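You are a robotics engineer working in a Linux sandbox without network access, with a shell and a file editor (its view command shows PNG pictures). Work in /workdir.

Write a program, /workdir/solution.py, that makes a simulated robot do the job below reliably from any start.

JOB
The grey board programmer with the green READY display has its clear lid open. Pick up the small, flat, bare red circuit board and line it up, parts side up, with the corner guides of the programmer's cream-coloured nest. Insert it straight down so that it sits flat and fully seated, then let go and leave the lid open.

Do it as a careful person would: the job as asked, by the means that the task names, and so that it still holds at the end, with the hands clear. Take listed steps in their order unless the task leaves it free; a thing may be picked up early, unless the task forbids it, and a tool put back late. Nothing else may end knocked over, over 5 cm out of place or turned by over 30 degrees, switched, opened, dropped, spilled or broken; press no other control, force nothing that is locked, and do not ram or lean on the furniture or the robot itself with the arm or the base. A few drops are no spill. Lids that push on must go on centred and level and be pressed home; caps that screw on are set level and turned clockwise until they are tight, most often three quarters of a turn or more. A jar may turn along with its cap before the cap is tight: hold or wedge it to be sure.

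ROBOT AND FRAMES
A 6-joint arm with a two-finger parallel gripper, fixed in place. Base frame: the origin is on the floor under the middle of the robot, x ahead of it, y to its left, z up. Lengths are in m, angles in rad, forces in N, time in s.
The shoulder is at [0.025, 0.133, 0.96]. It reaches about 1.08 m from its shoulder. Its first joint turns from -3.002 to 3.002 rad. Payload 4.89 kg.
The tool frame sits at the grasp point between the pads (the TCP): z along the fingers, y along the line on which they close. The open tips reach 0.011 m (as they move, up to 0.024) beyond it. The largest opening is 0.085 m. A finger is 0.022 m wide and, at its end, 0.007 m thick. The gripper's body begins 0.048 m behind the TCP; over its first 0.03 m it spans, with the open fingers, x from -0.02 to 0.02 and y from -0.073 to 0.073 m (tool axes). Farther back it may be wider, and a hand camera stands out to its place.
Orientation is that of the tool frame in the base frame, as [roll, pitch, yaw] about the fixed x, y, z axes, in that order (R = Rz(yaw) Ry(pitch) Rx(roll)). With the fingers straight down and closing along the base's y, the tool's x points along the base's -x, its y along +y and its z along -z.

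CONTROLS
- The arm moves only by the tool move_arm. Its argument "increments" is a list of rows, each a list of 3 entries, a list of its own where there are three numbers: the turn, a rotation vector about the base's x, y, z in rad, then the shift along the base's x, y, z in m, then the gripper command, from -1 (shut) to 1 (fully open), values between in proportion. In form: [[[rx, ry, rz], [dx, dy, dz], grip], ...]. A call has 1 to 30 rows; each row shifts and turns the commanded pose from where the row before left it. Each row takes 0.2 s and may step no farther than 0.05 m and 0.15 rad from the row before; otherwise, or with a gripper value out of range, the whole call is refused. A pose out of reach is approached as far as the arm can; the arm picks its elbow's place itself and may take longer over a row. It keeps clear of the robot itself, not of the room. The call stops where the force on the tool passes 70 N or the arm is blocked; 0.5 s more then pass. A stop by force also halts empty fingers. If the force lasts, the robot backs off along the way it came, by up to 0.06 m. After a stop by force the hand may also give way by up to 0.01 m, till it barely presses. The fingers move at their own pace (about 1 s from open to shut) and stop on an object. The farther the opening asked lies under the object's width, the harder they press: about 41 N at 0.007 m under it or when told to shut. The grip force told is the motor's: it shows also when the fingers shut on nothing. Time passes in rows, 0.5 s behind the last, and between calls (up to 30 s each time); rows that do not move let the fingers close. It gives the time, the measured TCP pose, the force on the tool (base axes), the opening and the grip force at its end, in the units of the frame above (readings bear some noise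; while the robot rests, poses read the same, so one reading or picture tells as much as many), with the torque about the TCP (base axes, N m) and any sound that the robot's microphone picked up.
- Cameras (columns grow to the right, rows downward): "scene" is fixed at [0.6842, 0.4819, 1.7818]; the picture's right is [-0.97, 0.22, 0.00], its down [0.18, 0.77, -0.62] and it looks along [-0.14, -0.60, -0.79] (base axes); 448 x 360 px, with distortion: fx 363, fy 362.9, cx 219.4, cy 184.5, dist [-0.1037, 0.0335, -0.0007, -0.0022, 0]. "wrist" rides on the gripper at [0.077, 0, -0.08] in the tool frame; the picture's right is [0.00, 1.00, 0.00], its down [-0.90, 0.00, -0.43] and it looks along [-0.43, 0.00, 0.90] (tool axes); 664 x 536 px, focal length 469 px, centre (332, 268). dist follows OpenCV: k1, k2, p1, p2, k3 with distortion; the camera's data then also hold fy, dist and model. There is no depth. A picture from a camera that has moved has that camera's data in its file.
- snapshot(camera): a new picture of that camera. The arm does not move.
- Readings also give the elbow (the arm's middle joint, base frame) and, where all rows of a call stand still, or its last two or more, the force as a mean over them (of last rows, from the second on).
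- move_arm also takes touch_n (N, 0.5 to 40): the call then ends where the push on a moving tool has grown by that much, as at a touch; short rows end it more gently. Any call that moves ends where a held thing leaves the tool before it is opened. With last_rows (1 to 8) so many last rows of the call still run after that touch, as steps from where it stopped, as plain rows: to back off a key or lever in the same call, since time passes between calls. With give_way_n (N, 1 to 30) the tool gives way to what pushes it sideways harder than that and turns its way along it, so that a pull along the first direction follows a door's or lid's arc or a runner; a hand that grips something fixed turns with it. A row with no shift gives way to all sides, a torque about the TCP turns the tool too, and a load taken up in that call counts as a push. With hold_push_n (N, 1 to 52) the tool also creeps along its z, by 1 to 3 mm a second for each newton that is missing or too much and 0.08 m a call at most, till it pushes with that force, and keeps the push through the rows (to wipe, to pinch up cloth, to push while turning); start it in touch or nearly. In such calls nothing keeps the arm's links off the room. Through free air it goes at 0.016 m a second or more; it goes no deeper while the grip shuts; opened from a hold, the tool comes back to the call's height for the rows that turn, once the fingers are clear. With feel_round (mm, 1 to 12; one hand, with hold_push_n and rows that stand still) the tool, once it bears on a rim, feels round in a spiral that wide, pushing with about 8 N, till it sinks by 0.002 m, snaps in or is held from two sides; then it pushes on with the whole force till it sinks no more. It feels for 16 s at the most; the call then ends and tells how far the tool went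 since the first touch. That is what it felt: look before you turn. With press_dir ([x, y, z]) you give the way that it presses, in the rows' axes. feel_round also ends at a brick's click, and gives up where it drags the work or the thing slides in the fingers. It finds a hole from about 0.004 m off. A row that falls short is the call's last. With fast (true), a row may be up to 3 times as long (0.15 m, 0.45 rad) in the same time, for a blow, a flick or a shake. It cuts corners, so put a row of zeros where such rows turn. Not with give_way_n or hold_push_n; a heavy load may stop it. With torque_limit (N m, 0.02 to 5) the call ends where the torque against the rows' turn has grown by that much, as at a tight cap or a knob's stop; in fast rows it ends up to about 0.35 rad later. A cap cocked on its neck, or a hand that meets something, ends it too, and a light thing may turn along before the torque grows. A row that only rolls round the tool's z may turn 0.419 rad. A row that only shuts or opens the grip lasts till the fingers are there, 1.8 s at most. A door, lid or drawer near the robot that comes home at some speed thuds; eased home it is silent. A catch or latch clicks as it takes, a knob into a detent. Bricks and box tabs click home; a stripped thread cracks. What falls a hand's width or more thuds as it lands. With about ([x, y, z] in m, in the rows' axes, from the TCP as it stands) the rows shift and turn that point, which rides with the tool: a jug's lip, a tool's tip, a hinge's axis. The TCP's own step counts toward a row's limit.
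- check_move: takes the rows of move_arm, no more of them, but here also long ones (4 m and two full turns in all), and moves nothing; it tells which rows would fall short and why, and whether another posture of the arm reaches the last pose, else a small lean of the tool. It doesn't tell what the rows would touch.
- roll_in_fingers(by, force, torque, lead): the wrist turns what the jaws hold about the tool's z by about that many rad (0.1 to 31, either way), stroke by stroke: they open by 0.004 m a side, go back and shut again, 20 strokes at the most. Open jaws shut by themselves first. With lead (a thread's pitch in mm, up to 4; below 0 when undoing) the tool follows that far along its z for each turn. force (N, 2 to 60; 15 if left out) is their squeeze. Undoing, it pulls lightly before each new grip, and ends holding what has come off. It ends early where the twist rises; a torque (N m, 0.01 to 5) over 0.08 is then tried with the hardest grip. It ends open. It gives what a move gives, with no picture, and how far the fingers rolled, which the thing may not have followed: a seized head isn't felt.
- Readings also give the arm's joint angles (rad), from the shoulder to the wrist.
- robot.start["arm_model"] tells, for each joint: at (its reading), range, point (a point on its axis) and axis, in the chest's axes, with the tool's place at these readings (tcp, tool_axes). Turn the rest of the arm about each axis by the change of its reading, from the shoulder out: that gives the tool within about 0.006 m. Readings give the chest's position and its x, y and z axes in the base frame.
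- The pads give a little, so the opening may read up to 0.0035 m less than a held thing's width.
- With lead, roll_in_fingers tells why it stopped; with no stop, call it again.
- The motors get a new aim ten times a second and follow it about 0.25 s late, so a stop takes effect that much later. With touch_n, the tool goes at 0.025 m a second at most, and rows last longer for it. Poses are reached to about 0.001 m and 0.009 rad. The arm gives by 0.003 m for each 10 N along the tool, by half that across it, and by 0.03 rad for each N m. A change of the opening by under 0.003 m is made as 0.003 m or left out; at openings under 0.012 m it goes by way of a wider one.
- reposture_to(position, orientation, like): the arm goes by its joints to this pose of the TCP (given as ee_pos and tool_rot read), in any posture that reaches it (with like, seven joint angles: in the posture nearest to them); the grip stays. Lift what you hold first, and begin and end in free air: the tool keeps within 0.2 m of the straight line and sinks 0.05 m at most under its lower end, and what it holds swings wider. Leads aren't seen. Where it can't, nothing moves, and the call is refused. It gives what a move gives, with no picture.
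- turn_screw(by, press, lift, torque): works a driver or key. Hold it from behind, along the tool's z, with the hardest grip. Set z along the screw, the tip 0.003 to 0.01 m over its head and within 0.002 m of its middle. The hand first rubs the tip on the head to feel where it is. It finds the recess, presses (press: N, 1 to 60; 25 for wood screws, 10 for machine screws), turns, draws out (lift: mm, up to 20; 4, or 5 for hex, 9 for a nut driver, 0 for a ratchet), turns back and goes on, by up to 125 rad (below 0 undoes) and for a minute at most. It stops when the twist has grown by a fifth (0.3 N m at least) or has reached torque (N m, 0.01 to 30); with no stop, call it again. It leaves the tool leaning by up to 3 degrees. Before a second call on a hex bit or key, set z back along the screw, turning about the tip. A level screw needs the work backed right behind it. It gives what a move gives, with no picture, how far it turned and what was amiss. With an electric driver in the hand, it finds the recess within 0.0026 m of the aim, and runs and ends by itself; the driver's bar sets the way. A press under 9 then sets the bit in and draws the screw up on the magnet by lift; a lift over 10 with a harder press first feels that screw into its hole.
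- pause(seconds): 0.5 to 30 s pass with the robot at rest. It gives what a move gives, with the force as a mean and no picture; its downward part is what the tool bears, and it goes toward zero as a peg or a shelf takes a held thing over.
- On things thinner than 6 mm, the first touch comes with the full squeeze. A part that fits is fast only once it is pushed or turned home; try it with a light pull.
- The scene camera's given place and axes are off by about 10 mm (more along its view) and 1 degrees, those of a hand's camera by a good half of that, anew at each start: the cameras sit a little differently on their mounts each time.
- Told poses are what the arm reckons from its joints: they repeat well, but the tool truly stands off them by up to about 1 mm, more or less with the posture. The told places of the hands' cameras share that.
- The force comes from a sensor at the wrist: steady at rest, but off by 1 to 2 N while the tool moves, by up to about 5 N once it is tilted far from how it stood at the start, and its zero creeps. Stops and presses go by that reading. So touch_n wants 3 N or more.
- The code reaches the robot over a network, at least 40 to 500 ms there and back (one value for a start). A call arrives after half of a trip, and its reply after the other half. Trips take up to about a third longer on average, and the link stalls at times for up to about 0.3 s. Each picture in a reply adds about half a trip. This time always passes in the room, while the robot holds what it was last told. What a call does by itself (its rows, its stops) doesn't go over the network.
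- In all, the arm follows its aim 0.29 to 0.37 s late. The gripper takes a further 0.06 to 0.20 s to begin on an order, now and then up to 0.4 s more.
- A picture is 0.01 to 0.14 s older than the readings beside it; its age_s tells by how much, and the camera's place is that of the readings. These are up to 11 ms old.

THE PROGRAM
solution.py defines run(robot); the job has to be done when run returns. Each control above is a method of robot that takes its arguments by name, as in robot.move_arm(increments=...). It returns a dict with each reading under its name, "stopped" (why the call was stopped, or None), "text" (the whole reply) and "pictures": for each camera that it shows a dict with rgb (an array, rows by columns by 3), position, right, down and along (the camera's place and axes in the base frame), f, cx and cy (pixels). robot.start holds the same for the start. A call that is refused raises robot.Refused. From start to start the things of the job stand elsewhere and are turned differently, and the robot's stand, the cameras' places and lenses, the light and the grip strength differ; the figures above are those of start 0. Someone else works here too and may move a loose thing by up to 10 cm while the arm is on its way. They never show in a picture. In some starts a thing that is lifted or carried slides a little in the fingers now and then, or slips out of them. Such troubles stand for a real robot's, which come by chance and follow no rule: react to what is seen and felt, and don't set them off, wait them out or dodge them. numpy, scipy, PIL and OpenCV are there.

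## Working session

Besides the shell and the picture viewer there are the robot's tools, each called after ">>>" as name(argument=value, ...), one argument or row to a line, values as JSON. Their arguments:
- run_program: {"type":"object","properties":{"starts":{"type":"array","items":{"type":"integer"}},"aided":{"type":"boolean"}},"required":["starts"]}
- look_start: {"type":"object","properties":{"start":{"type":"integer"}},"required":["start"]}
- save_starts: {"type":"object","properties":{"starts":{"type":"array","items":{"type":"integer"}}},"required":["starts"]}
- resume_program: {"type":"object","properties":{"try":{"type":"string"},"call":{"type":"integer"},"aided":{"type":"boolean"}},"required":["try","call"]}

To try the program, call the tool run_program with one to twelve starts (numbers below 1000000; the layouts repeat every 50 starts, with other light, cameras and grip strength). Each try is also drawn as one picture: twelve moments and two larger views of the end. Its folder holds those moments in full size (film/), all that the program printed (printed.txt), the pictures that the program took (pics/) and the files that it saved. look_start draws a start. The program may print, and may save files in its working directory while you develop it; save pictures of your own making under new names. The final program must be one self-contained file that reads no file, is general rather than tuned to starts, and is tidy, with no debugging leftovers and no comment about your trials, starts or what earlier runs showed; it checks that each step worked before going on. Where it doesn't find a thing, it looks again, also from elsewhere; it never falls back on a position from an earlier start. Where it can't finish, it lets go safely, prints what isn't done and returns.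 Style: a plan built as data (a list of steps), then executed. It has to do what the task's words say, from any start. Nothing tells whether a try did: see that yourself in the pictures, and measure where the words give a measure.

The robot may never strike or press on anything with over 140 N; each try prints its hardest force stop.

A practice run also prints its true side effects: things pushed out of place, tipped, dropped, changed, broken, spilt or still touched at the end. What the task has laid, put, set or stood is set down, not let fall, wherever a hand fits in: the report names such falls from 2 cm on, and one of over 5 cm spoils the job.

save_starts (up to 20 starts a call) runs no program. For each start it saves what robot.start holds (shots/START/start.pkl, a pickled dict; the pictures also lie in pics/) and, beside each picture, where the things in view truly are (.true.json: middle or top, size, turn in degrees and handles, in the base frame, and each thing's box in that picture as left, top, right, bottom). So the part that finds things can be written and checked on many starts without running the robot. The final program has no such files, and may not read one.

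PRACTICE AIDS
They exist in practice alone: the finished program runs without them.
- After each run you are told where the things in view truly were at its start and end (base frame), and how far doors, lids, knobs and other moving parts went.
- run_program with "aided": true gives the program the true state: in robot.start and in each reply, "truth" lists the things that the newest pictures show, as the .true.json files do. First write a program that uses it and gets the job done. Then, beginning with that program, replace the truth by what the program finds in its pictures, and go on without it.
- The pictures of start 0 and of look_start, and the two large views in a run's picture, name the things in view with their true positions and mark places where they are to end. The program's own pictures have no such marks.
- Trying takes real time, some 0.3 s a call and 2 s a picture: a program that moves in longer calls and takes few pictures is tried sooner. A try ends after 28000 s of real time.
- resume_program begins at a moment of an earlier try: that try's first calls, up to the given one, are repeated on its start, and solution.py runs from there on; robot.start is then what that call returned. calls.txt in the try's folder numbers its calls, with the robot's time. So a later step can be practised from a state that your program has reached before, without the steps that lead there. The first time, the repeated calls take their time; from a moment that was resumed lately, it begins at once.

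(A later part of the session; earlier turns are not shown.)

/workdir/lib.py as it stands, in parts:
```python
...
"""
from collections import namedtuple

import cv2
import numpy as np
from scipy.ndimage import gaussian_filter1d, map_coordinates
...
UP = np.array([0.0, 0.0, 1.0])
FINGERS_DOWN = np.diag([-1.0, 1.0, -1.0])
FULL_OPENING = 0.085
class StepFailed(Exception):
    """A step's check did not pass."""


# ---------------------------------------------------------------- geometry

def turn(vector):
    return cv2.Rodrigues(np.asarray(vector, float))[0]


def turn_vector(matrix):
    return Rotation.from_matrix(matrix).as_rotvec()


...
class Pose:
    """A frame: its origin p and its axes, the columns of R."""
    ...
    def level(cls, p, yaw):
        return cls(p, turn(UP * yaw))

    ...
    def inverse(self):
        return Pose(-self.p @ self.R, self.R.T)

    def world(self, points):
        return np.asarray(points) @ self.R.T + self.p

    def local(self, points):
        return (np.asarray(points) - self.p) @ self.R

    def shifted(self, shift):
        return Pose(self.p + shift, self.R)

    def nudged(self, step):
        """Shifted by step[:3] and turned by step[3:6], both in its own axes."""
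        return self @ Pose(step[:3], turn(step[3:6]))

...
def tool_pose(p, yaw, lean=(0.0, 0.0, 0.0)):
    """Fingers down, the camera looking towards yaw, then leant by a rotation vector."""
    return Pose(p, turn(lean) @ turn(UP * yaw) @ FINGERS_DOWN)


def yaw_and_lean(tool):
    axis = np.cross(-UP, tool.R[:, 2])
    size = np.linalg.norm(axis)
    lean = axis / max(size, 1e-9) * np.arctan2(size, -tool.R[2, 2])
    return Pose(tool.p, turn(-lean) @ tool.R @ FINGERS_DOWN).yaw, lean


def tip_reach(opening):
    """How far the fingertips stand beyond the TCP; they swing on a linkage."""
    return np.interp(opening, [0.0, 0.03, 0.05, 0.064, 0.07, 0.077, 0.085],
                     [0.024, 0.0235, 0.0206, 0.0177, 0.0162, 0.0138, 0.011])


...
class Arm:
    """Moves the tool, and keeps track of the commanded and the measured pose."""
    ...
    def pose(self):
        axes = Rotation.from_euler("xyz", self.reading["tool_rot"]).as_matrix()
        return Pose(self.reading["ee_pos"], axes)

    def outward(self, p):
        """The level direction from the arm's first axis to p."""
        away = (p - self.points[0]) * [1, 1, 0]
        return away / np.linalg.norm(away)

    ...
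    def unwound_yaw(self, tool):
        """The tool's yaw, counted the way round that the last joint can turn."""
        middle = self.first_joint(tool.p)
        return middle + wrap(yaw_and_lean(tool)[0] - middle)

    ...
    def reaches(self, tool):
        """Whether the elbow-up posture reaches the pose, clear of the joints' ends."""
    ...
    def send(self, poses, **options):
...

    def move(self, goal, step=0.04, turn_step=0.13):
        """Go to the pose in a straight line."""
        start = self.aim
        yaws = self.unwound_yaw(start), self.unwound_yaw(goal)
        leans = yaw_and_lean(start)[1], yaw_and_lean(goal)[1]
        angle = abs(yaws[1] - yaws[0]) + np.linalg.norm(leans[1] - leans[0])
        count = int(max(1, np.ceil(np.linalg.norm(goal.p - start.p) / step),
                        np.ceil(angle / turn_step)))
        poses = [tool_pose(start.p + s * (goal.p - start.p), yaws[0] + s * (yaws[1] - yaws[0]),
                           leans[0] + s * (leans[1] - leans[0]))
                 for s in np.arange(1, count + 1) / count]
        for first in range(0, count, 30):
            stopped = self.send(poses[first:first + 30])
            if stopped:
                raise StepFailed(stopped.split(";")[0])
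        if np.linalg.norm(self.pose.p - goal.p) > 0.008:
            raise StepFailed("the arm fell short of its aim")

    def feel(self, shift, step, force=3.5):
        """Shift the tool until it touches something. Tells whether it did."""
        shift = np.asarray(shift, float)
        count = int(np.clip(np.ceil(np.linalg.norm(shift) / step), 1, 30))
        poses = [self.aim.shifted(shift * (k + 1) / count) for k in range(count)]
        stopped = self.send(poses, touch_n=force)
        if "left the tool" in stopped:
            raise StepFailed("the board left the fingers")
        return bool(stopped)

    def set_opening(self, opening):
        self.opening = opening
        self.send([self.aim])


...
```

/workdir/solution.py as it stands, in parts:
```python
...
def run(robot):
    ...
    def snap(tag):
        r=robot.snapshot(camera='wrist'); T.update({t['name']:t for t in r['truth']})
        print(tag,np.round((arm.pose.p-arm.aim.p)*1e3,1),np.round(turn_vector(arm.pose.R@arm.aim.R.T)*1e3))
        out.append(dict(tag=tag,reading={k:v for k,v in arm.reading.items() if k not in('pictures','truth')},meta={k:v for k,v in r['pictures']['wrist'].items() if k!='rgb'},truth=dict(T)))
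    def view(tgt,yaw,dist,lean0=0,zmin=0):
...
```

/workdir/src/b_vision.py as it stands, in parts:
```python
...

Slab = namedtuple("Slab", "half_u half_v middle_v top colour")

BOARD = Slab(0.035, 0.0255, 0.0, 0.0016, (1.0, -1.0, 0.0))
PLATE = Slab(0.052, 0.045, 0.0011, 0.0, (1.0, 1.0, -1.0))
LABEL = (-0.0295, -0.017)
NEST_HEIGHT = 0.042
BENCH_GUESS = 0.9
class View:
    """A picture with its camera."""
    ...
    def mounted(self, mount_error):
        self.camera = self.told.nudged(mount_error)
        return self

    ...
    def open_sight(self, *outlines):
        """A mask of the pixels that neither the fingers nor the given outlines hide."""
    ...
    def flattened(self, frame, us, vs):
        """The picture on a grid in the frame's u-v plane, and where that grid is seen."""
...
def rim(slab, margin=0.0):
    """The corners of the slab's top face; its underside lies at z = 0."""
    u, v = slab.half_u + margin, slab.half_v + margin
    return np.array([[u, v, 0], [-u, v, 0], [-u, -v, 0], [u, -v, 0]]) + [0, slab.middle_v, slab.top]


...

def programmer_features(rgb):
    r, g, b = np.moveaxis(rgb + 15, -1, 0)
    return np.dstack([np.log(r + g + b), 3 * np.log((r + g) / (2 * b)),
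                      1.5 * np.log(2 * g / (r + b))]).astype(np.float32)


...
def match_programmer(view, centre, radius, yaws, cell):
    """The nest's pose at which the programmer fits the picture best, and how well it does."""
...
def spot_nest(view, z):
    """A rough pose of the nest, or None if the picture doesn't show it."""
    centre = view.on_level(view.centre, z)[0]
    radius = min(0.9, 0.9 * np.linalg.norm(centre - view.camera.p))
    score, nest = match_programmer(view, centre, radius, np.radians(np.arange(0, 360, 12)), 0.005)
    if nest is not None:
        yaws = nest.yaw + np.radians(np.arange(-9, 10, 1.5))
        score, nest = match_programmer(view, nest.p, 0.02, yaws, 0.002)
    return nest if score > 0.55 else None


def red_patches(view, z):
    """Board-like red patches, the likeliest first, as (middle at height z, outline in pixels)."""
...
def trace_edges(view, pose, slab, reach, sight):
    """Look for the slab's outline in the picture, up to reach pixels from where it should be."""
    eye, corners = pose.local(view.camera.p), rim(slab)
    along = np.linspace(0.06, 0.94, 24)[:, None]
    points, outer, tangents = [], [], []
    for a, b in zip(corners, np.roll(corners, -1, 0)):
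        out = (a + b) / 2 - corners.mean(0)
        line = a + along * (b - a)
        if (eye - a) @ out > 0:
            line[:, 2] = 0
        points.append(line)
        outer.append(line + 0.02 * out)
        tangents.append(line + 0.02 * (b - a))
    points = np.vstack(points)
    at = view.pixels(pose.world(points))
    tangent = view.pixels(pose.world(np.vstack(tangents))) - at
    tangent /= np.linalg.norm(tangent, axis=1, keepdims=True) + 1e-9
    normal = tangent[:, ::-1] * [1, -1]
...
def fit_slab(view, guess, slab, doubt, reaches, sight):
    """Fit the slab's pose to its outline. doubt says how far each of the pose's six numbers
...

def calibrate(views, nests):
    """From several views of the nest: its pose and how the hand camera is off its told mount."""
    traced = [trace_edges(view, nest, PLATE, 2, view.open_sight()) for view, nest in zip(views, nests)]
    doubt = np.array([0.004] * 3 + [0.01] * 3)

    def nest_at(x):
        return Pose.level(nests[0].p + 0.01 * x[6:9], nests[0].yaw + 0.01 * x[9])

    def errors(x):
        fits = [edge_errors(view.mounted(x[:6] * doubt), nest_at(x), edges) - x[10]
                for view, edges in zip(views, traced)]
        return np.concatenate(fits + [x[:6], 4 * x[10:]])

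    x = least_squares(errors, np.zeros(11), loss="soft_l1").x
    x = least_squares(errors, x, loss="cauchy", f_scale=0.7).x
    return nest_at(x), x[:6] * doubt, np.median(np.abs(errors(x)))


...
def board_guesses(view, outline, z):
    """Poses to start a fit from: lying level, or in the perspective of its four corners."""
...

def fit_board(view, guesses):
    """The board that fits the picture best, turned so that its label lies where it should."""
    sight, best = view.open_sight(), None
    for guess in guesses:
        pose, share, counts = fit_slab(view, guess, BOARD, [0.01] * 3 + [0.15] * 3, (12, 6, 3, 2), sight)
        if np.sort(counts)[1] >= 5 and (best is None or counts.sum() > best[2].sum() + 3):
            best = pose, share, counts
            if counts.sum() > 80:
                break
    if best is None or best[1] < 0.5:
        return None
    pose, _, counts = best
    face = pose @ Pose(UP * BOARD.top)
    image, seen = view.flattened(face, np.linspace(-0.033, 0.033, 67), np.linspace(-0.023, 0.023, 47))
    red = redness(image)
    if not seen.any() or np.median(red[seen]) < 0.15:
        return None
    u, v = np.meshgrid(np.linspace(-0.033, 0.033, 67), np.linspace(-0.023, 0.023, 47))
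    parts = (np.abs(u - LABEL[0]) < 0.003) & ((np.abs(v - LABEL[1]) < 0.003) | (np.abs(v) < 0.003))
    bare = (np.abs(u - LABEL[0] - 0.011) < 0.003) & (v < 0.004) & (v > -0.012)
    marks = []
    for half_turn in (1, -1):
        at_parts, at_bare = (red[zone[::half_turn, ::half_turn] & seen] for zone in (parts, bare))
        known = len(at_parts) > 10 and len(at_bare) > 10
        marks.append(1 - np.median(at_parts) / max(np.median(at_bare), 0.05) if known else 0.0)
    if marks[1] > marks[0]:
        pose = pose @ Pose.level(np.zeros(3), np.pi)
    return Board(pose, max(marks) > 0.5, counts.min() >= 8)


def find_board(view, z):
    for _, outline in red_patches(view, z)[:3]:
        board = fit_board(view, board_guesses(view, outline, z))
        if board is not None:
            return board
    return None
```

```bash
cd /workdir && python - <<'EOF'
s=open('src/b_vision.py').read()
s=s.replace('''Slab = namedtuple("Slab", "half_u half_v middle_v top colour")

BOARD = Slab(0.035, 0.0255, 0.0, 0.0016, (1.0, -1.0, 0.0))
PLATE = Slab(0.052, 0.045, 0.0011, 0.0, (1.0, 1.0, -1.0))
''','''Slab = namedtuple("Slab", "half_u half_v middle_v top bottom colour")

BOARD = Slab(0.035, 0.0255, 0.0, 0.0016, 0.0, (1.0, -1.0, 0.0))
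PLATE = Slab(0.052, 0.045, 0.001, -0.0012, -0.0025, (1.0, 1.0, -2.0))
''')
s=s.replace("line[:, 2] = 0","line[:, 2] = slab.bottom").replace("""top face; its underside lies at z = 0.""","top face.")
s=s.replace("score > 0.55","score > 0.45")
s=s.replace('''def fit_board(view, guesses):
    """The board that fits the picture best, turned so that its label lies where it should."""
    sight, best = view.open_sight(), None
''','''def fit_board(view, guesses, sight):
    """The board that fits the picture best, turned so that its label lies where it should."""
    best = None
''')
s=s.replace("fit_board(view, board_guesses(view, outline, z))","fit_board(view, board_guesses(view, outline, z), view.open_sight())")
s=s.replace("def find_board(view, z)","def spot_board(view, z)")
s=s.replace("programmer_features","shades")
s+='''

class Clutter:
    """Where, round a place on the bench, the picture shows more than bare mat or bench top."""

    CELL = 0.001

    def __init__(self, view, middle, radius, board=None):
        self.frame, self.radius = Pose(middle), radius
        grid = np.arange(-radius, radius, self.CELL)
        image, seen = view.flattened(self.frame, grid, grid)
        image = shades(cv2.medianBlur(image, 5))
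        points = self.frame.world(np.dstack([*np.meshgrid(grid, grid), np.zeros(seen.shape)]))
        on_board = np.zeros(seen.shape, bool)
        if board is not None:
            on_board = np.all(np.abs(board.local(points)[..., :2]) < rim(BOARD, 0.002)[0, :2], -1)
        ground = np.median(image[seen & ~on_board], 0) if np.any(seen & ~on_board) else 0
        self.map = np.where(seen, np.linalg.norm(image - ground, axis=2) > 0.45, 0.3) * ~on_board

    def at(self, points):
        cells = (self.frame.local(points) + self.radius) / self.CELL
        return map_coordinates(self.map, [cells[:, 1], cells[:, 0]], order=0)
'''
open('src/b_vision.py','w').write(s)

s=open('src/a_arm.py').read()
a=s.index('    def move(self, goal'); b=s.index('    def feel(')
s=s[:a]+'''    def line(self, start, goal, step, turn_step=0.13):
        """The poses along the straight way to the goal."""
        yaws = self.unwound_yaw(start), self.unwound_yaw(goal)
        leans = yaw_and_lean(start)[1], yaw_and_lean(goal)[1]
        angle = abs(yaws[1] - yaws[0]) + np.linalg.norm(leans[1] - leans[0])
        count = int(max(1, np.ceil(np.linalg.norm(goal.p - start.p) / step),
                        np.ceil(angle / turn_step)))
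        return [tool_pose(start.p + s * (goal.p - start.p), yaws[0] + s * (yaws[1] - yaws[0]),
                          leans[0] + s * (leans[1] - leans[0]))
                for s in np.arange(1, count + 1) / count]

    def move(self, goal, step=0.04):
        poses = self.line(self.aim, goal, step)
        for first in range(0, len(poses), 30):
            stopped = self.send(poses[first:first + 30])
            if stopped:
                raise StepFailed(stopped.split(";")[0])
        if np.linalg.norm(self.pose.p - goal.p) > 0.008:
            raise StepFailed("the arm fell short of its aim")

    def correct(self, now, wanted):
        """Move the tool by what takes a thing that rides with it from one pose to another."""
        self.move(wanted @ now.inverse() @ self.aim, step=0.005)

'''+s[b:]
open('src/a_arm.py','w').write(s)
EOF
cat > src/c_job.py <<'EOF'


# ---------------------------------------------------------------- room for the hand

def block(x, y, z, spacing):
    """Points that fill a box."""
    axes = [np.linspace(a, b, int(np.ceil(abs(b - a) / spacing)) + 1) for a, b in (x, y, z)]
    return np.stack(np.meshgrid(*axes), -1).reshape(-1, 3)


@lru_cache(maxsize=None)
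def hand_points(opening):
    """Points of the fingers, the gripper's body and the camera, in the tool frame."""
    inner, tip = opening / 2, tip_reach(opening)
    finger = np.vstack([block((-0.011, 0.011), (inner, inner + 0.007), (tip, tip - 0.02), 0.004),
                        block((-0.013, 0.013), (inner, inner + 0.014), (tip - 0.022, tip - 0.04), 0.008),
                        block((-0.018, 0.018), (inner, inner + 0.028), (tip - 0.04, -0.048), 0.01)])
    return np.vstack([finger, finger * [1, -1, 1],
                      block((-0.02, 0.02), (-0.073, 0.073), (-0.048, -0.078), 0.015),
                      block((-0.062, 0.045), (-0.045, 0.045), (-0.08, -0.2), 0.02),
                      block((0.06, 0.098), (-0.025, 0.025), (-0.075, -0.12), 0.013)])


def box(u, v, z, frame=Pose(np.zeros(3))):
    low, high = np.sort([u, v, z]).T
    return (frame @ Pose((low + high) / 2)).inverse(), (high - low) / 2


BOARD_POINTS = block((-0.035, 0.035), (-0.0255, 0.0255), (0, 0), 0.005)
LID = Pose([0, 0.06, 0.012], turn([-0.23, 0, 0]))
GUIDES = [box((u * 0.036, u * 0.042), (v * 0.014, v * 0.033), (0, 0.0075)) for u in (-1, 1) for v in (-1, 1)]
GUIDES += [box((u * 0.023, u * 0.042), (v * 0.027, v * 0.033), (0, 0.0075)) for u in (-1, 1) for v in (-1, 1)]
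PEGS = [box((u * 0.026, u * 0.036), (-0.045, -0.035), (0, 0.0125)) for u in (-1, 1)]
PROGRAMMER = GUIDES + PEGS + [
    box((-0.061, 0.061), (-0.091, 0.067), (-0.05, -0.005)),
    box((-0.055, 0.055), (0.05, 0.07), (-0.005, 0.02)),
    box((0.03, 0.056), (-0.083, -0.057), (-0.005, 0.01)),
    box((-0.057, 0.057), (-0.005, 0.02), (0, 0.12), LID)]


def meets_programmer(nest, points):
    points = nest.local(points)
    points = points[np.all(np.abs(points) < 0.15, 1)]
    return any(np.all(np.abs(frame.world(points)) < half, 1).any() for frame, half in PROGRAMMER)


# ---------------------------------------------------------------- ways to pinch the board

Pinch = namedtuple("Pinch", "tool span cost")
PINCH_ROOM = 0.007
SQUEEZE = 0.008


def make_pinch(quarter, slide, lean, twist):
    """A pinch on two opposite edges, the fingertips level with the board's underside.
    The tool's pose is in the board's frame. All zeros give the pinch that fits the nest."""
    span = 2 * (BOARD.half_v if quarter % 2 else BOARD.half_u)
    heading = turn(UP * (np.pi / 2 * (quarter + 1) + twist))
    R = heading @ turn([0, -lean, 0]) @ FINGERS_DOWN
    lowest = [0.011 * np.sign(lean), 0, tip_reach(span)]
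    cost = (any((quarter, slide, lean, twist)) + 0.2 * (quarter % 2) + 25 * abs(slide)
            + 2 * abs(lean) + 4 * abs(twist))
    return Pinch(Pose(heading @ [slide, 0, 0] - R @ lowest, R), span, cost)


PINCHES = [make_pinch(quarter, slide, lean, twist) for quarter in range(4)
           for slide in np.array([0, -1, 1, -2, 2]) * (0.013 if quarter % 2 else 0.009)
           for lean in np.arange(-6, 7) * 0.14
           for twist in ((0, -0.12, 0.12) if abs(lean) > 0.2 else (0,))]
NEST_PINCH = make_pinch(0, 0, 0, 0)


def apart(a, b):
    """The distance and the angle between two poses."""
    return np.linalg.norm(a.p - b.p), np.linalg.norm(turn_vector(a.R @ b.R.T))


def at_height(pose, z):
    return pose.shifted(UP * (z - pose.p[2]))


# ---------------------------------------------------------------- the job

HOVER = 0.055
CARRY_HEIGHT = 0.049
OVER_GUIDES = 0.013


class Job:
    def __init__(self, robot):
        self.robot, self.arm = robot, Arm(robot)
        self.eye = self.arm.pose.inverse() @ View(robot.start["pictures"]["wrist"]).told
        self.scene = View(robot.start["pictures"]["scene"])
        self.mount = np.zeros(6)
        self.nest = None
        self.front_view = None
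        self.board = None
        self.last_place = None
        self.clutter = None
        self.held = None
        self.tried = []
        self.bad_spots = []

    @property
    def bench(self):
        return BENCH_GUESS if self.nest is None else self.nest.p[2] - NEST_HEIGHT

    # ------------------------------------------------------------ moving and looking

    def possible(self, tool, opening=None):
        """Whether the arm reaches the pose, with the hand and its load off the programmer."""
        points = hand_points(opening or self.arm.opening)
        if self.held is not None:
            points = np.vstack([points, self.held.world(BOARD_POINTS)])
        clear = self.nest is None or not meets_programmer(self.nest, tool.world(points))
        return clear and self.arm.reaches(tool)

    def travel(self, goal, heights=None, step=0.04):
        """Go up, across and down to the goal, by the first way that is open."""
        start = self.arm.aim
        heights = heights or [self.bench + 0.19, self.bench + 0.14, self.bench + 0.09]
        for detour in [None] + ([] if self.nest is None else [(-0.17, -0.06), (-0.12, -0.18), (0.17, -0.18)]):
            for z in heights:
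                way = [at_height(pose, max(z, pose.p[2])) for pose in (start, goal)]
                if detour:
                    way.insert(1, Pose(at_height(self.nest.nudged([*detour, 0, 0, 0, 0]), z).p, goal.R))
                way = [start] + way + [goal]
                legs = [(a, b) for a, b in zip(way, way[1:]) if max(apart(a, b)) > 1e-4]
                if all(self.possible(pose) for a, b in legs for pose in self.arm.line(a, b, 0.02)
                       if pose.p[2] < start.p[2] or apart(pose, start)[0] > 0.015):
                    for _, end in legs:
                        self.arm.move(end, step)
                    return
        raise StepFailed("there is no free way for the hand")

    def look(self):
        picture = self.robot.snapshot(camera="wrist")["pictures"]["wrist"]
        tool = View(picture).told @ self.eye.inverse()
        return View(picture, tool, self.arm.reading["width"]).mounted(self.mount)

    def look_at(self, target, yaw, distance, lean=0.0, lowest=0.11):
        """A picture of the target with the TCP at least so high over the bench, or None."""
        for lean in np.arange(lean, 0.95, 0.1):
            tool = tool_pose(np.zeros(3), yaw, np.cross(self.arm.outward(target), UP) * lean)
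            camera = tool @ self.eye
            gaze = camera.R[:, 2]
            back = max(distance, (self.bench + lowest + camera.p[2] - target[2]) / -min(gaze[2], -0.3))
            tool = tool.shifted(target - back * gaze - camera.p)
            if gaze[2] < -0.3 and self.possible(tool):
                self.travel(tool)
                return self.look()
        return None

    def sweep(self):
        """Pictures of the whole bench within reach, from high up."""
        for reach in (0.75, 1.0):
            for bearing in (0, -0.4, 0.4, -0.8, 0.8):
                target = np.array([reach * np.cos(bearing), reach * np.sin(bearing), self.bench])
                view = self.look_at(target, bearing, 0.5, lowest=0.3)
                if view is not None:
                    yield view

    def new_scene(self):
        """A scene picture with the arm out of its way."""
        self.travel(self.arm.home_pose)
        self.scene = View(self.robot.snapshot(camera="scene")["pictures"]["scene"])
        return self.scene

    # ------------------------------------------------------------ the nest

    def find_nest(self):
        def views():
            if self.arm.reading is self.robot.start:
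                yield self.scene
            yield self.new_scene()
            yield from self.sweep()

        z = BENCH_GUESS + NEST_HEIGHT
        for view in views():
            rough = spot_nest(view, z)
            view = rough and self.look_at(rough.p, rough.yaw + np.pi / 2, 0.3, lowest=0.22)
            self.nest = view and fit_nest(view, rough, 0.07)
            if self.nest:
                return
        raise StepFailed("the programmer wasn't found")

    def measure_nest(self):
        """Look at the nest from several sides, which also shows how the camera is mounted."""
        views, nests = [], []
        for u, v, yaw, distance, lean, lowest in SURVEY:
            target = self.nest.world([u, v, 0])
            view = self.look_at(target, self.nest.yaw + np.pi / 2 + yaw, distance, lean, lowest)
            nest = view and fit_nest(view, self.nest, 0.03)
            self.front_view = view or self.front_view
            if nest:
                views.append(view)
                nests.append(nest)
        if len(views) < 4:
            raise StepFailed("the nest was seen from too few sides")
        nest, mount, misfit = calibrate(views, nests)
        if misfit > 1.0:
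            raise StepFailed("the pictures of the nest don't agree")
        self.nest, self.mount = nest, mount
        self.front_view.mounted(mount)

    # ------------------------------------------------------------ picking the board up

    def board_hints(self):
        """Places to look for the board at, the likeliest first."""
        if self.last_place is not None:
            yield self.last_place
        else:
            yield from [place for place, _ in red_patches(self.scene, self.bench)[:1]]
        yield from [place for place, _ in red_patches(self.new_scene(), self.bench)[:3]]
        yield self.nest.p
        for view in self.sweep():
            board = spot_board(view, self.bench)
            if board is not None:
                yield board.pose.p

    def find_board(self):
        for target in self.board_hints():
            for turned in (0, 0, 0.8, -0.8):
                view = self.look_at(target, self.arm.bearing(target) + turned, 0.27)
                board = view and spot_board(view, target[2])
                if board and board.whole and np.linalg.norm(board.pose.p - target) < 0.06:
                    if not board.parts_up:
                        continue
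                    self.board, self.last_place = board.pose, board.pose.p
                    self.clutter = Clutter(view, board.pose.p, 0.11, board.pose)
                    return
                patches = red_patches(view, target[2]) if view else []
                if board or patches:
                    target = board.pose.p if board else patches[0][0]
                elif turned or view:
                    break
        raise StepFailed("the board wasn't found lying parts up")

    def choose_pinch(self):
        """The simplest pinch that the arm reaches, with the least clutter under the hand."""
        rated = []
        for pinch in PINCHES:
            tool = self.board @ pinch.tool
            points = hand_points(pinch.span + PINCH_ROOM)
            placed = tool.world(points)
            height = placed[:, 2] - self.bench
            if height[points[:, 2] < -0.03].min() < 0.015:
                continue
            tips = placed[height < self.board.p[2] - self.bench + 0.005]
            low = placed[height < 0.045]
            cost = pinch.cost + sum(weight * self.clutter.at(part).mean()
                                    for weight, part in ((4, tips), (2, low)) if len(part))
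            cost += sum(1.5 for other in self.tried if np.all(np.less(apart(other, tool), (0.007, 0.3))))
            rated.append((cost, pinch, tool))
        for _, pinch, tool in sorted(rated, key=lambda entry: entry[0]):
            if all(self.possible(tool.shifted(UP * rise), pinch.span + PINCH_ROOM)
                   for rise in (HOVER, 0.03, 0.01, 0.0)):
                return pinch
        raise StepFailed("the fingers can't get at the board")

    def follow_board(self, pinch, rise):
        """See that the board is still there, and bring the open fingers to that height over it."""
        view = self.look()
        board = fit_board(view, [self.board], view.open_sight())
        if board is None or apart(board.pose, self.board)[0] > 0.008:
            raise StepFailed("the board isn't where it was")
        self.board = board.pose if board.pose.tilt > 0.015 else Pose.level(board.pose.p, board.pose.yaw)
        wanted = (self.board @ pinch.tool).shifted(UP * rise)
        self.arm.correct(view.tool, wanted)

    def pinch_board(self):
        pinch, arm = self.choose_pinch(), self.arm
        arm.opening = pinch.span + PINCH_ROOM
        self.travel((self.board @ pinch.tool).shifted(UP * HOVER))
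        self.follow_board(pinch, HOVER)
        self.tried.append(self.board @ pinch.tool)
        if arm.feel(-UP * (HOVER - 0.01), 0.004, force=5):
            raise StepFailed("something is in the hand's way")
        self.follow_board(pinch, 0.01)
        tool = self.board @ pinch.tool
        swing = tip_reach(pinch.span) - tip_reach(arm.opening)
        if not arm.feel(-UP * (0.013 + swing), 0.001):
            arm.move(arm.aim.shifted(UP * (0.002 + swing)))
        if arm.pose.p[2] + swing - tool.p[2] > 0.003:
            raise StepFailed("a finger came down on something")
        arm.set_opening(pinch.span - SQUEEZE)
        if abs(arm.reading["width"] - pinch.span) > 0.0035:
            raise StepFailed("the fingers didn't close on the board")
        self.held = arm.pose.inverse() @ self.board
        arm.move(arm.aim.shifted(UP * 0.012), step=0.004)
        self.check_hold()
        self.tried.pop()

    def check_hold(self):
        """Measure how the board sits in the fingers. Returns the picture."""
        view = self.look()
        board = fit_board(view, [view.tool @ self.held], np.ones(view.rgb.shape[:2], np.uint8))
        if board is None or apart(board.pose, view.tool @ self.held)[0] > 0.01:
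            raise StepFailed("the board isn't seen in the fingers")
        self.held = view.tool.inverse() @ board.pose
        return view

    def check_grip_fits(self):
        """The fingers have to pass between the guides, and must not stand out under the board."""
        off = self.held @ NEST_PINCH.tool
        angle = np.linalg.norm(turn_vector(off.R))
        tips = self.held.local([0, 0, tip_reach(NEST_PINCH.span)])
        if angle > 0.06 or abs(tips[1]) > 0.002 or tips[2] < -0.003:
            raise StepFailed("this grip doesn't fit the nest, so the board is laid down for a new one")

    # ------------------------------------------------------------ laying it down for a new grip

    def choose_spot(self):
        """A bare place where the board can be laid down and then taken with the nest's pinch."""
        now = self.arm.aim @ self.held
        disc = block((-0.06, 0.06), (-0.06, 0.06), (0, 0), 0.003)
        disc = disc[np.linalg.norm(disc, axis=1) < 0.06]
        rated = []
        for u, v in product(np.arange(-0.2, 0.05, 0.025), np.arange(-0.2, 0.01, 0.025)):
            place = self.nest.world([u, v, -NEST_HEIGHT])
            cost = (20 * Clutter(self.front_view, place, 0.06).at(place + disc).mean()
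                    + np.linalg.norm(place - now.p) + np.hypot(u + 0.11, v)
                    + sum(np.linalg.norm(place - other) < 0.05 for other in self.bad_spots))
            rated += [(cost + 0.05 * abs(yaw), Pose.level(place, self.nest.yaw + yaw))
                      for yaw in np.arange(-5, 6) * np.pi / 6]
        for _, spot in sorted(rated, key=lambda entry: entry[0]):
            ring = spot.world(disc + UP * 0.01)
            tool = spot @ self.held.inverse()
            if (not meets_programmer(self.nest, ring)
                    and all(self.possible(tool.shifted(UP * rise)) for rise in (0, CARRY_HEIGHT))
                    and self.possible(spot @ NEST_PINCH.tool, FULL_OPENING)):
                return spot
        raise StepFailed("there is no place to lay the board down")

    def carry_to(self, board):
        """Carry the board to the pose, no higher than it has to be."""
        tool = board @ self.held.inverse()
        above = tool.p[2] - board.p[2] + self.bench
        self.travel(tool, [above + height for height in (CARRY_HEIGHT, 0.06, 0.2)], step=0.02)

    def lay_down(self):
        spot = self.choose_spot()
        self.carry_to(spot.shifted(UP * 0.015))
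        touched = self.arm.feel(-UP * 0.021, 0.001)
        if not touched or (self.arm.pose @ self.held).p[2] > self.bench + 0.009:
            self.bad_spots.append(spot.p)
            raise StepFailed("the place for the board isn't bare")
        self.let_go()

    # ------------------------------------------------------------ inserting it

    def carry_to_nest(self):
        now = self.nest.local((self.arm.aim @ self.held).p)
        if np.abs(now[:2]).max() > 0.07:
            self.carry_to(self.nest @ Pose([np.sign(now[0]) * 0.105, 0, CARRY_HEIGHT - NEST_HEIGHT]))
        self.carry_to(self.nest.shifted(UP * OVER_GUIDES))

    def measure_gap(self):
        """The held board's pose in the nest's frame, with both taken from one picture."""
        view = self.check_hold()
        board = view.tool @ self.held
        sight = view.open_sight(board.world(rim(BOARD, 0.002)))
        nest, _, counts = fit_slab(view, self.nest, PLATE, [0.003] * 3 + [0.003, 0.003, 0.02], (12, 6, 3, 2), sight)
        if counts[1:].min() < 4:
            raise NestLost("the nest isn't where it was")
        return nest.inverse() @ board

    def line_up(self, height=OVER_GUIDES):
        for _ in range(5):
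            gap = self.measure_gap()
            self.check_grip_fits()
            if np.abs(gap.p[:2]).max() < 0.0004 and abs(gap.yaw) < 0.008 and gap.tilt < 0.02:
                return
            self.arm.correct(self.nest @ gap, self.nest.shifted(UP * height))
        if np.abs(gap.p[:2]).max() > 0.0015:
            raise StepFailed("the board doesn't line up with the guides")

    def insert(self):
        for _ in range(4):
            touched = self.arm.feel(-UP * (OVER_GUIDES + 0.005), 0.001)
            self.arm.move(self.arm.aim.shifted(-UP * 0.0015))
            height = self.measure_gap().p[2]
            if touched and height < 0.0015:
                return
            self.arm.move(self.arm.aim.shifted(UP * 0.004))
            self.line_up(height + 0.003)
        raise StepFailed("the board doesn't go down into the nest")

    def let_go(self):
        arm = self.arm
        if self.held is not None:
            self.last_place, self.held = (arm.pose @ self.held).p, None
        if arm.reading["grip_force"] > 5:
            arm.set_opening(min(FULL_OPENING, arm.reading["width"] + 0.0065))
        rise = min(HOVER, self.bench + 0.12 - arm.aim.p[2])
        if rise > 0:
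            arm.move(arm.aim.shifted(UP * rise), step=0.01)

    def check_seated(self):
        self.arm.opening = FULL_OPENING
        view = self.look_at(self.nest.p, self.nest.yaw + np.pi / 2, 0.17, lowest=0.1)
        nest = view and fit_nest(view, self.nest, 0.02)
        board = nest and fit_board(view, [nest], view.open_sight())
        if not board:
            raise StepFailed("the board isn't seen in the nest")
        gap = nest.inverse() @ board.pose
        if np.abs(gap.p).max() > 0.002 or abs(gap.yaw) > 0.04 or gap.tilt > 0.025 or not board.parts_up:
            raise StepFailed("the board doesn't sit flat in the nest")

    def withdraw(self):
        self.travel(self.arm.home_pose)

    def recover(self):
        """Empty the hand, laying the board down if it still holds it, and lift it clear."""
        for _ in range(4):
            holding = self.held is not None and self.arm.reading["width"] > self.arm.opening + 0.004
            try:
                if holding:
                    self.lay_down()
                else:
                    self.let_go()
                return
            except StepFailed as trouble:
                print("  ", trouble)


Step = namedtuple("Step", "name action retry_from")
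MOST_SETBACKS = 30


def run(robot):
    job = Job(robot)
    plan = [
        Step("find the nest", job.find_nest, "find the nest"),
        Step("measure the nest", job.measure_nest, "find the nest"),
        Step("find the board", job.find_board, "find the board"),
        Step("pinch the board", job.pinch_board, "find the board"),
        Step("check the grip", job.check_grip_fits, "find the board"),
        Step("carry the board over the nest", job.carry_to_nest, "find the board"),
        Step("line it up with the guides", job.line_up, "find the board"),
        Step("insert it", job.insert, "find the board"),
        Step("let go", job.let_go, "find the board"),
        Step("check that it is seated", job.check_seated, "find the board"),
        Step("withdraw the hand", job.withdraw, "withdraw the hand"),
    ]
    names = [step.name for step in plan]
    index = setbacks = 0
    while index < len(plan):
        step = plan[index]
        try:
            step.action()
            index += 1
        except StepFailed as trouble:
            print(f"{step.name}: {trouble}")
            job.recover()
            setbacks += 1
            if setbacks > MOST_SETBACKS:
                print("Not done:", ", ".join(names[index:]))
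                return
            index = 0 if isinstance(trouble, NestLost) else names.index(step.retry_from)
    print("The board is seated in the nest and the lid is open.")
EOF
python - <<'EOF'
s=open('/workdir/src/a_arm.py').read()
s=s.replace("from collections import namedtuple\n","from collections import namedtuple\nfrom functools import lru_cache\nfrom itertools import product\n")
s=s.replace('''    """A step's check did not pass."""
''','''    """A step's check did not pass."""


class NestLost(StepFailed):
    """The nest has to be found anew."""
''')
open('/workdir/src/a_arm.py','w').write(s)
s=open('/workdir/src/b_vision.py').read()
s=s.replace('''def calibrate(views, nests):''','''def fit_nest(view, guess, radius):
    """The nest's pose in a near picture, up to radius from the guess, or None."""
    yaws = guess.yaw + np.radians([-4, -2, 0, 2, 4])
    score, nest = match_programmer(view, guess.p, radius, yaws, 0.002)
    if score < 0.4:
        return None
    nest, share, counts = fit_slab(view, nest, PLATE, [0.01] * 3 + [0.02, 0.02, 0.05],
                                   (16, 8, 4, 2), view.open_sight())
    return nest if share > 0.55 and counts.sum() > 45 else None


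def calibrate(views, nests):''')
open('/workdir/src/b_vision.py','w').write(s)
s=open('/workdir/src/c_job.py').read()
s=s.replace('''OVER_GUIDES = 0.013
''','''OVER_GUIDES = 0.013

# Looks at the nest: the point aimed at (u, v), turn, distance, lean and the TCP's least height.
SURVEY = [(0.07, 0, 0, 0.25, 0, 0.19),
          (0, 0, 0.9, 0.25, 0, 0.19),
          (0, 0, -0.9, 0.25, 0, 0.19),
          (0, 0, 0, 0.22, 0.4, 0.13),
          (0, 0, 0, 0.17, 0, 0.1),
          (-0.07, -0.08, 0, 0.32, 0, 0.19)]
''')
open('/workdir/src/c_job.py','w').write(s)
EOF
cat > src/d_debug.py <<'EOF'


# ---- development tracing (not part of the final program)
import pickle, time
np.set_printoptions(suppress=True, linewidth=200, precision=1)
_LOG = []; _VIEWS = []; _T = {}
def _log(*a):
    _LOG.append(" ".join(str(x) for x in a))
def _mm(p): return np.round(np.asarray(p) * 1e3, 1)
def _ps(P): return f"{_mm(P.p)} r{np.round(np.degrees(turn_vector(P.R)), 1)}"
def _wrap(name, show=None):
    f = getattr(Job, name)
    def g(self, *a, **k):
        c = time.process_time()
        try:
            r = f(self, *a, **k)
        except StepFailed as e:
            _log(f"{self.arm.reading['t']:.0f}s {name} FAILED {e} | tool {_mm(self.arm.pose.p)} w {self.arm.reading['width']}")
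            raise
        _log(f"{self.arm.reading['t']:.0f}s {name} cpu{time.process_time()-c:.1f}", show(self, r, a) if show else "")
        return r
    setattr(Job, name, g)
def _truth(self):
    t = _T.get("circuit board")
    return "" if not t else f"true {t['centre']} {t['yaw']} {t.get('tilt')}"
def _b(self): return f"{_mm(self.board.p)} yaw {np.degrees(self.board.yaw):.1f} tilt {np.degrees(self.board.tilt):.1f} {_truth(self)}"
_wrap("find_nest"); _wrap("measure_nest", lambda s, r, a: f"{_ps(s.nest)} mount {_mm(s.mount[:3])} {np.degrees(s.mount[3:])}")
_wrap("find_board", lambda s, r, a: _b(s))
_wrap("choose_pinch", lambda s, r, a: f"{_ps(NEST_PINCH.tool.inverse() @ r.tool)} cost {r.cost:.2f}")
_wrap("follow_board", lambda s, r, a: _b(s))
_wrap("check_hold", lambda s, r, a: f"{_ps(NEST_PINCH.tool @ s.held)} w {s.arm.reading['width']} g {s.arm.reading['grip_force']}")
_wrap("measure_gap", lambda s, r, a: f"{_ps(r)} F {s.arm.reading['wrist_force']} z {s.arm.pose.p[2]:.4f}")
_wrap("choose_spot", lambda s, r, a: _ps(s.nest.inverse() @ r))
for _n in ("pinch_board", "check_grip_fits", "carry_to_nest", "insert", "lay_down", "let_go", "check_seated", "withdraw"): _wrap(_n)
_look = Job.look
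def _look2(self):
    v = _look(self)
    _VIEWS.append(dict(t=self.arm.reading['t'], told=(v.told.p, v.told.R), focal=v.focal, centre=v.centre, dist=v.dist, tool=(v.tool.p, v.tool.R), opening=v.opening, mount=self.mount,
        nest=self.nest and (self.nest.p, self.nest.R), held=self.held and (self.held.p, self.held.R), board=self.board and (self.board.p, self.board.R), line=len(_LOG)))
    _log(f"   pic {len(_VIEWS)-1}")
    return v
Job.look = _look2
_feel = Arm.feel
def _feel2(self, shift, step, force=3.5):
    z = self.pose.p.copy()
    r = _feel(self, shift, step, force)
    _log(f"   feel {_mm(shift)} touched {r} went {_mm(self.pose.p - z)} z {self.pose.p[2]:.4f}")
    return r
Arm.feel = _feel2
class _Spy:
    def __init__(self, robot): self.r = robot; self.start = robot.start
    def __getattr__(self, n):
        def f(**k):
            out = getattr(self.r, n)(**k)
            _T.update({t['name']: t for t in out.get('truth', [])})
            if out.get('stopped') and 'changed by as much' not in out['stopped']: _log("   STOP", out['stopped'][:150], out.get('ee_pos'))
            return out
        return f
_run = run
def run(robot):
    try:
        _run(_Spy(robot))
    finally:
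        open("log.txt", "w").write("\n".join(_LOG) + "\n")
        pickle.dump(_VIEWS, open("views.pkl", "wb"))
EOF
cat > build.sh <<'EOF'
#!/bin/bash
cd /workdir; cat src/a_arm.py src/b_vision.py src/c_job.py > lib.py
if [ "$1" = final ]; then cp lib.py solution.py; else cat lib.py src/d_debug.py $1 > solution.py; fi
python -c "import solution"
EOF
./build.sh
```

```text
(no output)
```

>>> run_program(
  starts=[7],
  aided=true,
)

```text
start 7: the program ran to its end; ended at 91 s after 68 calls; force stops 0; side effects: none; picture: runs/011_start7/film.png
truly, at the start (base frame, m): circuit board middle [0.822, -0.064, 0.906], turned -34.0 degrees; programmer's nest top [0.747, -0.3, 0.942], turned -90.0 degrees
truly, at the end (base frame, m): circuit board middle [0.747, -0.3, 0.945], turned -90.0 degrees; programmer's nest top [0.747, -0.3, 0.942], turned -90.0 degrees
truly, parts that move: programmer lid turns from 0 (shut) to 105 (open) degrees: 105 at the start, 105 to 105 on the way, 105 at the end; hand pump plunger slides from 0 (shut) to 35 (open) mm: -0 at the start, -0 to -0 on the way, -0 at the end; flash button slides from 0 (shut) to 2 (open) mm: -0 at the start, -0 to -0 on the way, -0 at the end; red vent tap turns from 0 (shut) to 90 (open) degrees: 90 at the start, 90 to 90 on the way, 90 at the end; ribbed union nut turns from 0 (shut) to 360 (open) degrees: -0 at the start, -0 to -0 on the way, -0 at the end; board test button slides from 0 (shut) to 0 (open) mm: -0 at the start, -0 to -0 on the way, -0 at the end
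The board is seated in the nest and the lid is open.
```

```bash
cd /workdir && cat runs/011_start7/log.txt
```

```text
   pic 0
6s find_nest cpu1.9 
   pic 1
   pic 2
   pic 3
   pic 4
   pic 5
   pic 6
27s measure_nest cpu1.0 [ 746.6 -299.4  941.2] r[  0.    0.  -89.9] mount [-6.2  1.2  5.1] [0.1 0.3 0. ]
   pic 7
31s find_board cpu0.1 [821.5 -63.6 903.9] yaw -33.3 tilt 1.4 true [0.822, -0.064, 0.906] -34.0 0
31s choose_pinch cpu0.1 [0. 0. 0.] r[0. 0. 0.] cost 0.00
   pic 8
38s follow_board cpu0.1 [821.3 -63.  903.1] yaw -33.5 tilt 0.0 true [0.822, -0.064, 0.906] -34.0 0
   feel [ -0.  -0. -45.] touched False went [  0.4  -0.5 -45.4] z 0.9285
   pic 9
43s follow_board cpu0.1 [821.8 -62.6 903.2] yaw -33.5 tilt 0.0 true [0.822, -0.064, 0.906] -34.0 0
   feel [ -0.   -0.  -15.4] touched True went [  0.    0.4 -12.4] z 0.9163
   pic 10
51s check_hold cpu0.1 [-0.3 -0.2  0.4] r[-0.6 -0.2  0.1] w 0.0696 g 23.0
51s pinch_board cpu0.3 
51s check_grip_fits cpu0.0 
57s carry_to_nest cpu0.1 
   pic 11
57s check_hold cpu0.0 [-0.3  0.1  0.1] r[-0.2 -0.1  0.2] w 0.0696 g 23.0
57s measure_gap cpu0.1 [ 1.6 -0.7 12.5] r[0.4 0.1 0. ] F [-0.2, 0.2, 0.1] z 0.9697
57s check_grip_fits cpu0.0 
   pic 12
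58s check_hold cpu0.1 [-0.3  0.1  0.1] r[-0.2 -0.1  0.2] w 0.0696 g 23.6
58s measure_gap cpu0.1 [ 0.   1.2 12.5] r[0.4 0.  0. ] F [-0.5, -0.2, -0.2] z 0.9695
58s check_grip_fits cpu0.0 
   pic 13
60s check_hold cpu0.1 [-0.3  0.1  0. ] r[-0.2 -0.1  0.3] w 0.0696 g 23.4
60s measure_gap cpu0.1 [ 0.  -0.5 13.8] r[-0.4  0.2  0.1] F [-0.1, 0.2, 0.3] z 0.9710
60s check_grip_fits cpu0.0 
   pic 14
61s check_hold cpu0.1 [-0.3  0.1  0.1] r[-0.2 -0.1  0.3] w 0.0696 g 23.5
61s measure_gap cpu0.1 [ 0.1 -0.3 12.8] r[-0.1 -0.3 -0.4] F [-0.5, 0.2, -0.2] z 0.9698
61s check_grip_fits cpu0.0 
   feel [ -0.  -0. -18.] touched True went [ 0.   0.  -7.3] z 0.9625
   pic 15
65s check_hold cpu0.1 [-0.3 -0.1  0.3] r[-0.5 -0.2  0.1] w 0.0696 g 23.6
65s measure_gap cpu0.1 [-0.  -0.7  5.5] r[-0.5 -0.6 -0.6] F [0.2, -0.2, 2.7] z 0.9624
   pic 16
67s check_hold cpu0.1 [-0.2 -0.1  0.2] r[-0.5 -0.   0.2] w 0.0696 g 22.8
67s measure_gap cpu0.1 [-0.1 -0.7  7.7] r[-0.4 -0.2 -0.4] F [-0.1, 0.1, 0.3] z 0.9644
67s check_grip_fits cpu0.0 
   pic 17
68s check_hold cpu0.0 [-0.3 -0.   0.2] r[-0.4 -0.   0.3] w 0.0696 g 23.2
68s measure_gap cpu0.1 [0.1 0.8 8.6] r[0.1 0.1 0.1] F [-0.6, 0.0, 0.0] z 0.9655
68s check_grip_fits cpu0.0 
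   pic 18
70s check_hold cpu0.1 [-0.2 -0.1  0.2] r[-0.4 -0.1  0.2] w 0.0696 g 23.6
70s measure_gap cpu0.1 [-0.1 -0.6  8.7] r[ 0.1  0.  -0.1] F [0.5, 0.1, 0.2] z 0.9657
70s check_grip_fits cpu0.0 
   pic 19
71s check_hold cpu0.1 [-0.3 -0.   0.2] r[-0.4 -0.   0.3] w 0.0696 g 22.9
71s measure_gap cpu0.1 [-0.   0.9  8.6] r[0.1 0.1 0.2] F [-0.3, 0.6, 0.1] z 0.9657
71s check_grip_fits cpu0.0 
   pic 20
72s check_hold cpu0.1 [-0.3 -0.   0.2] r[-0.4 -0.1  0.2] w 0.0696 g 23.0
72s measure_gap cpu0.1 [-0.2 -0.6  8.6] r[-0.3 -0.3 -0. ] F [-0.3, -0.2, 0.1] z 0.9657
72s check_grip_fits cpu0.0 
   feel [ -0.  -0. -18.] touched True went [ 0.6  0.8 -6.8] z 0.9585
   pic 21
78s check_hold cpu0.1 [-0.4  0.   0.1] r[-0.4 -0.   0.3] w 0.0696 g 23.0
78s measure_gap cpu0.1 [0.1 1.1 1.5] r[ 0.1 -0.   0.1] F [2.2, 1.7, 1.5] z 0.9586
78s insert cpu0.7 
81s let_go cpu0.0 
   pic 22
85s check_seated cpu0.2 
90s withdraw cpu0.1 
```

```bash
cd /workdir && python - <<'EOF'
s=open('src/b_vision.py').read()
s=s.replace("PLATE = Slab(0.052, 0.045, 0.001,","PLATE = Slab(0.052, 0.045, 0.0,")
open('src/b_vision.py','w').write(s)
s=open('src/a_arm.py').read()
a=s.index('    def correct('); b=s.index('    def feel(')
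s=s[:a]+'''    def correct(self, now, wanted):
        """Move the tool so that a thing that rides with it gets from one pose to another.
        Turns that would be lost in the joints' play are left out."""
        spin = turn_vector(wanted.R @ now.R.T)
        spin[:2] *= np.linalg.norm(spin[:2]) > 0.02
        spin[2] *= abs(spin[2]) > 0.006
        self.move(Pose(wanted.p, turn(spin) @ now.R) @ now.inverse() @ self.aim, step=0.005)

'''+s[b:]
open('src/a_arm.py','w').write(s)
s=open('src/c_job.py').read()
s=s.replace("np.abs(gap.p[:2]).max() < 0.0004 and abs(gap.yaw) < 0.008 and gap.tilt < 0.02","np.abs(gap.p[:2]).max() < 0.0005 and abs(gap.yaw) < 0.01 and gap.tilt < 0.025")
s=s.replace('''            raise StepFailed("the board doesn't sit flat in the nest")
''','''            raise StepFailed("the board doesn't sit flat in the nest")
        return gap
''')
open('src/c_job.py','w').write(s)
s=open('src/d_debug.py').read()
s=s.replace('''"check_seated", ''','').replace('''_look = Job.look''','''_wrap("check_seated", lambda s, r, a: _ps(r))
_look = Job.look''')
open('src/d_debug.py','w').write(s)
EOF
./build.sh
```

```text
(no output)
```

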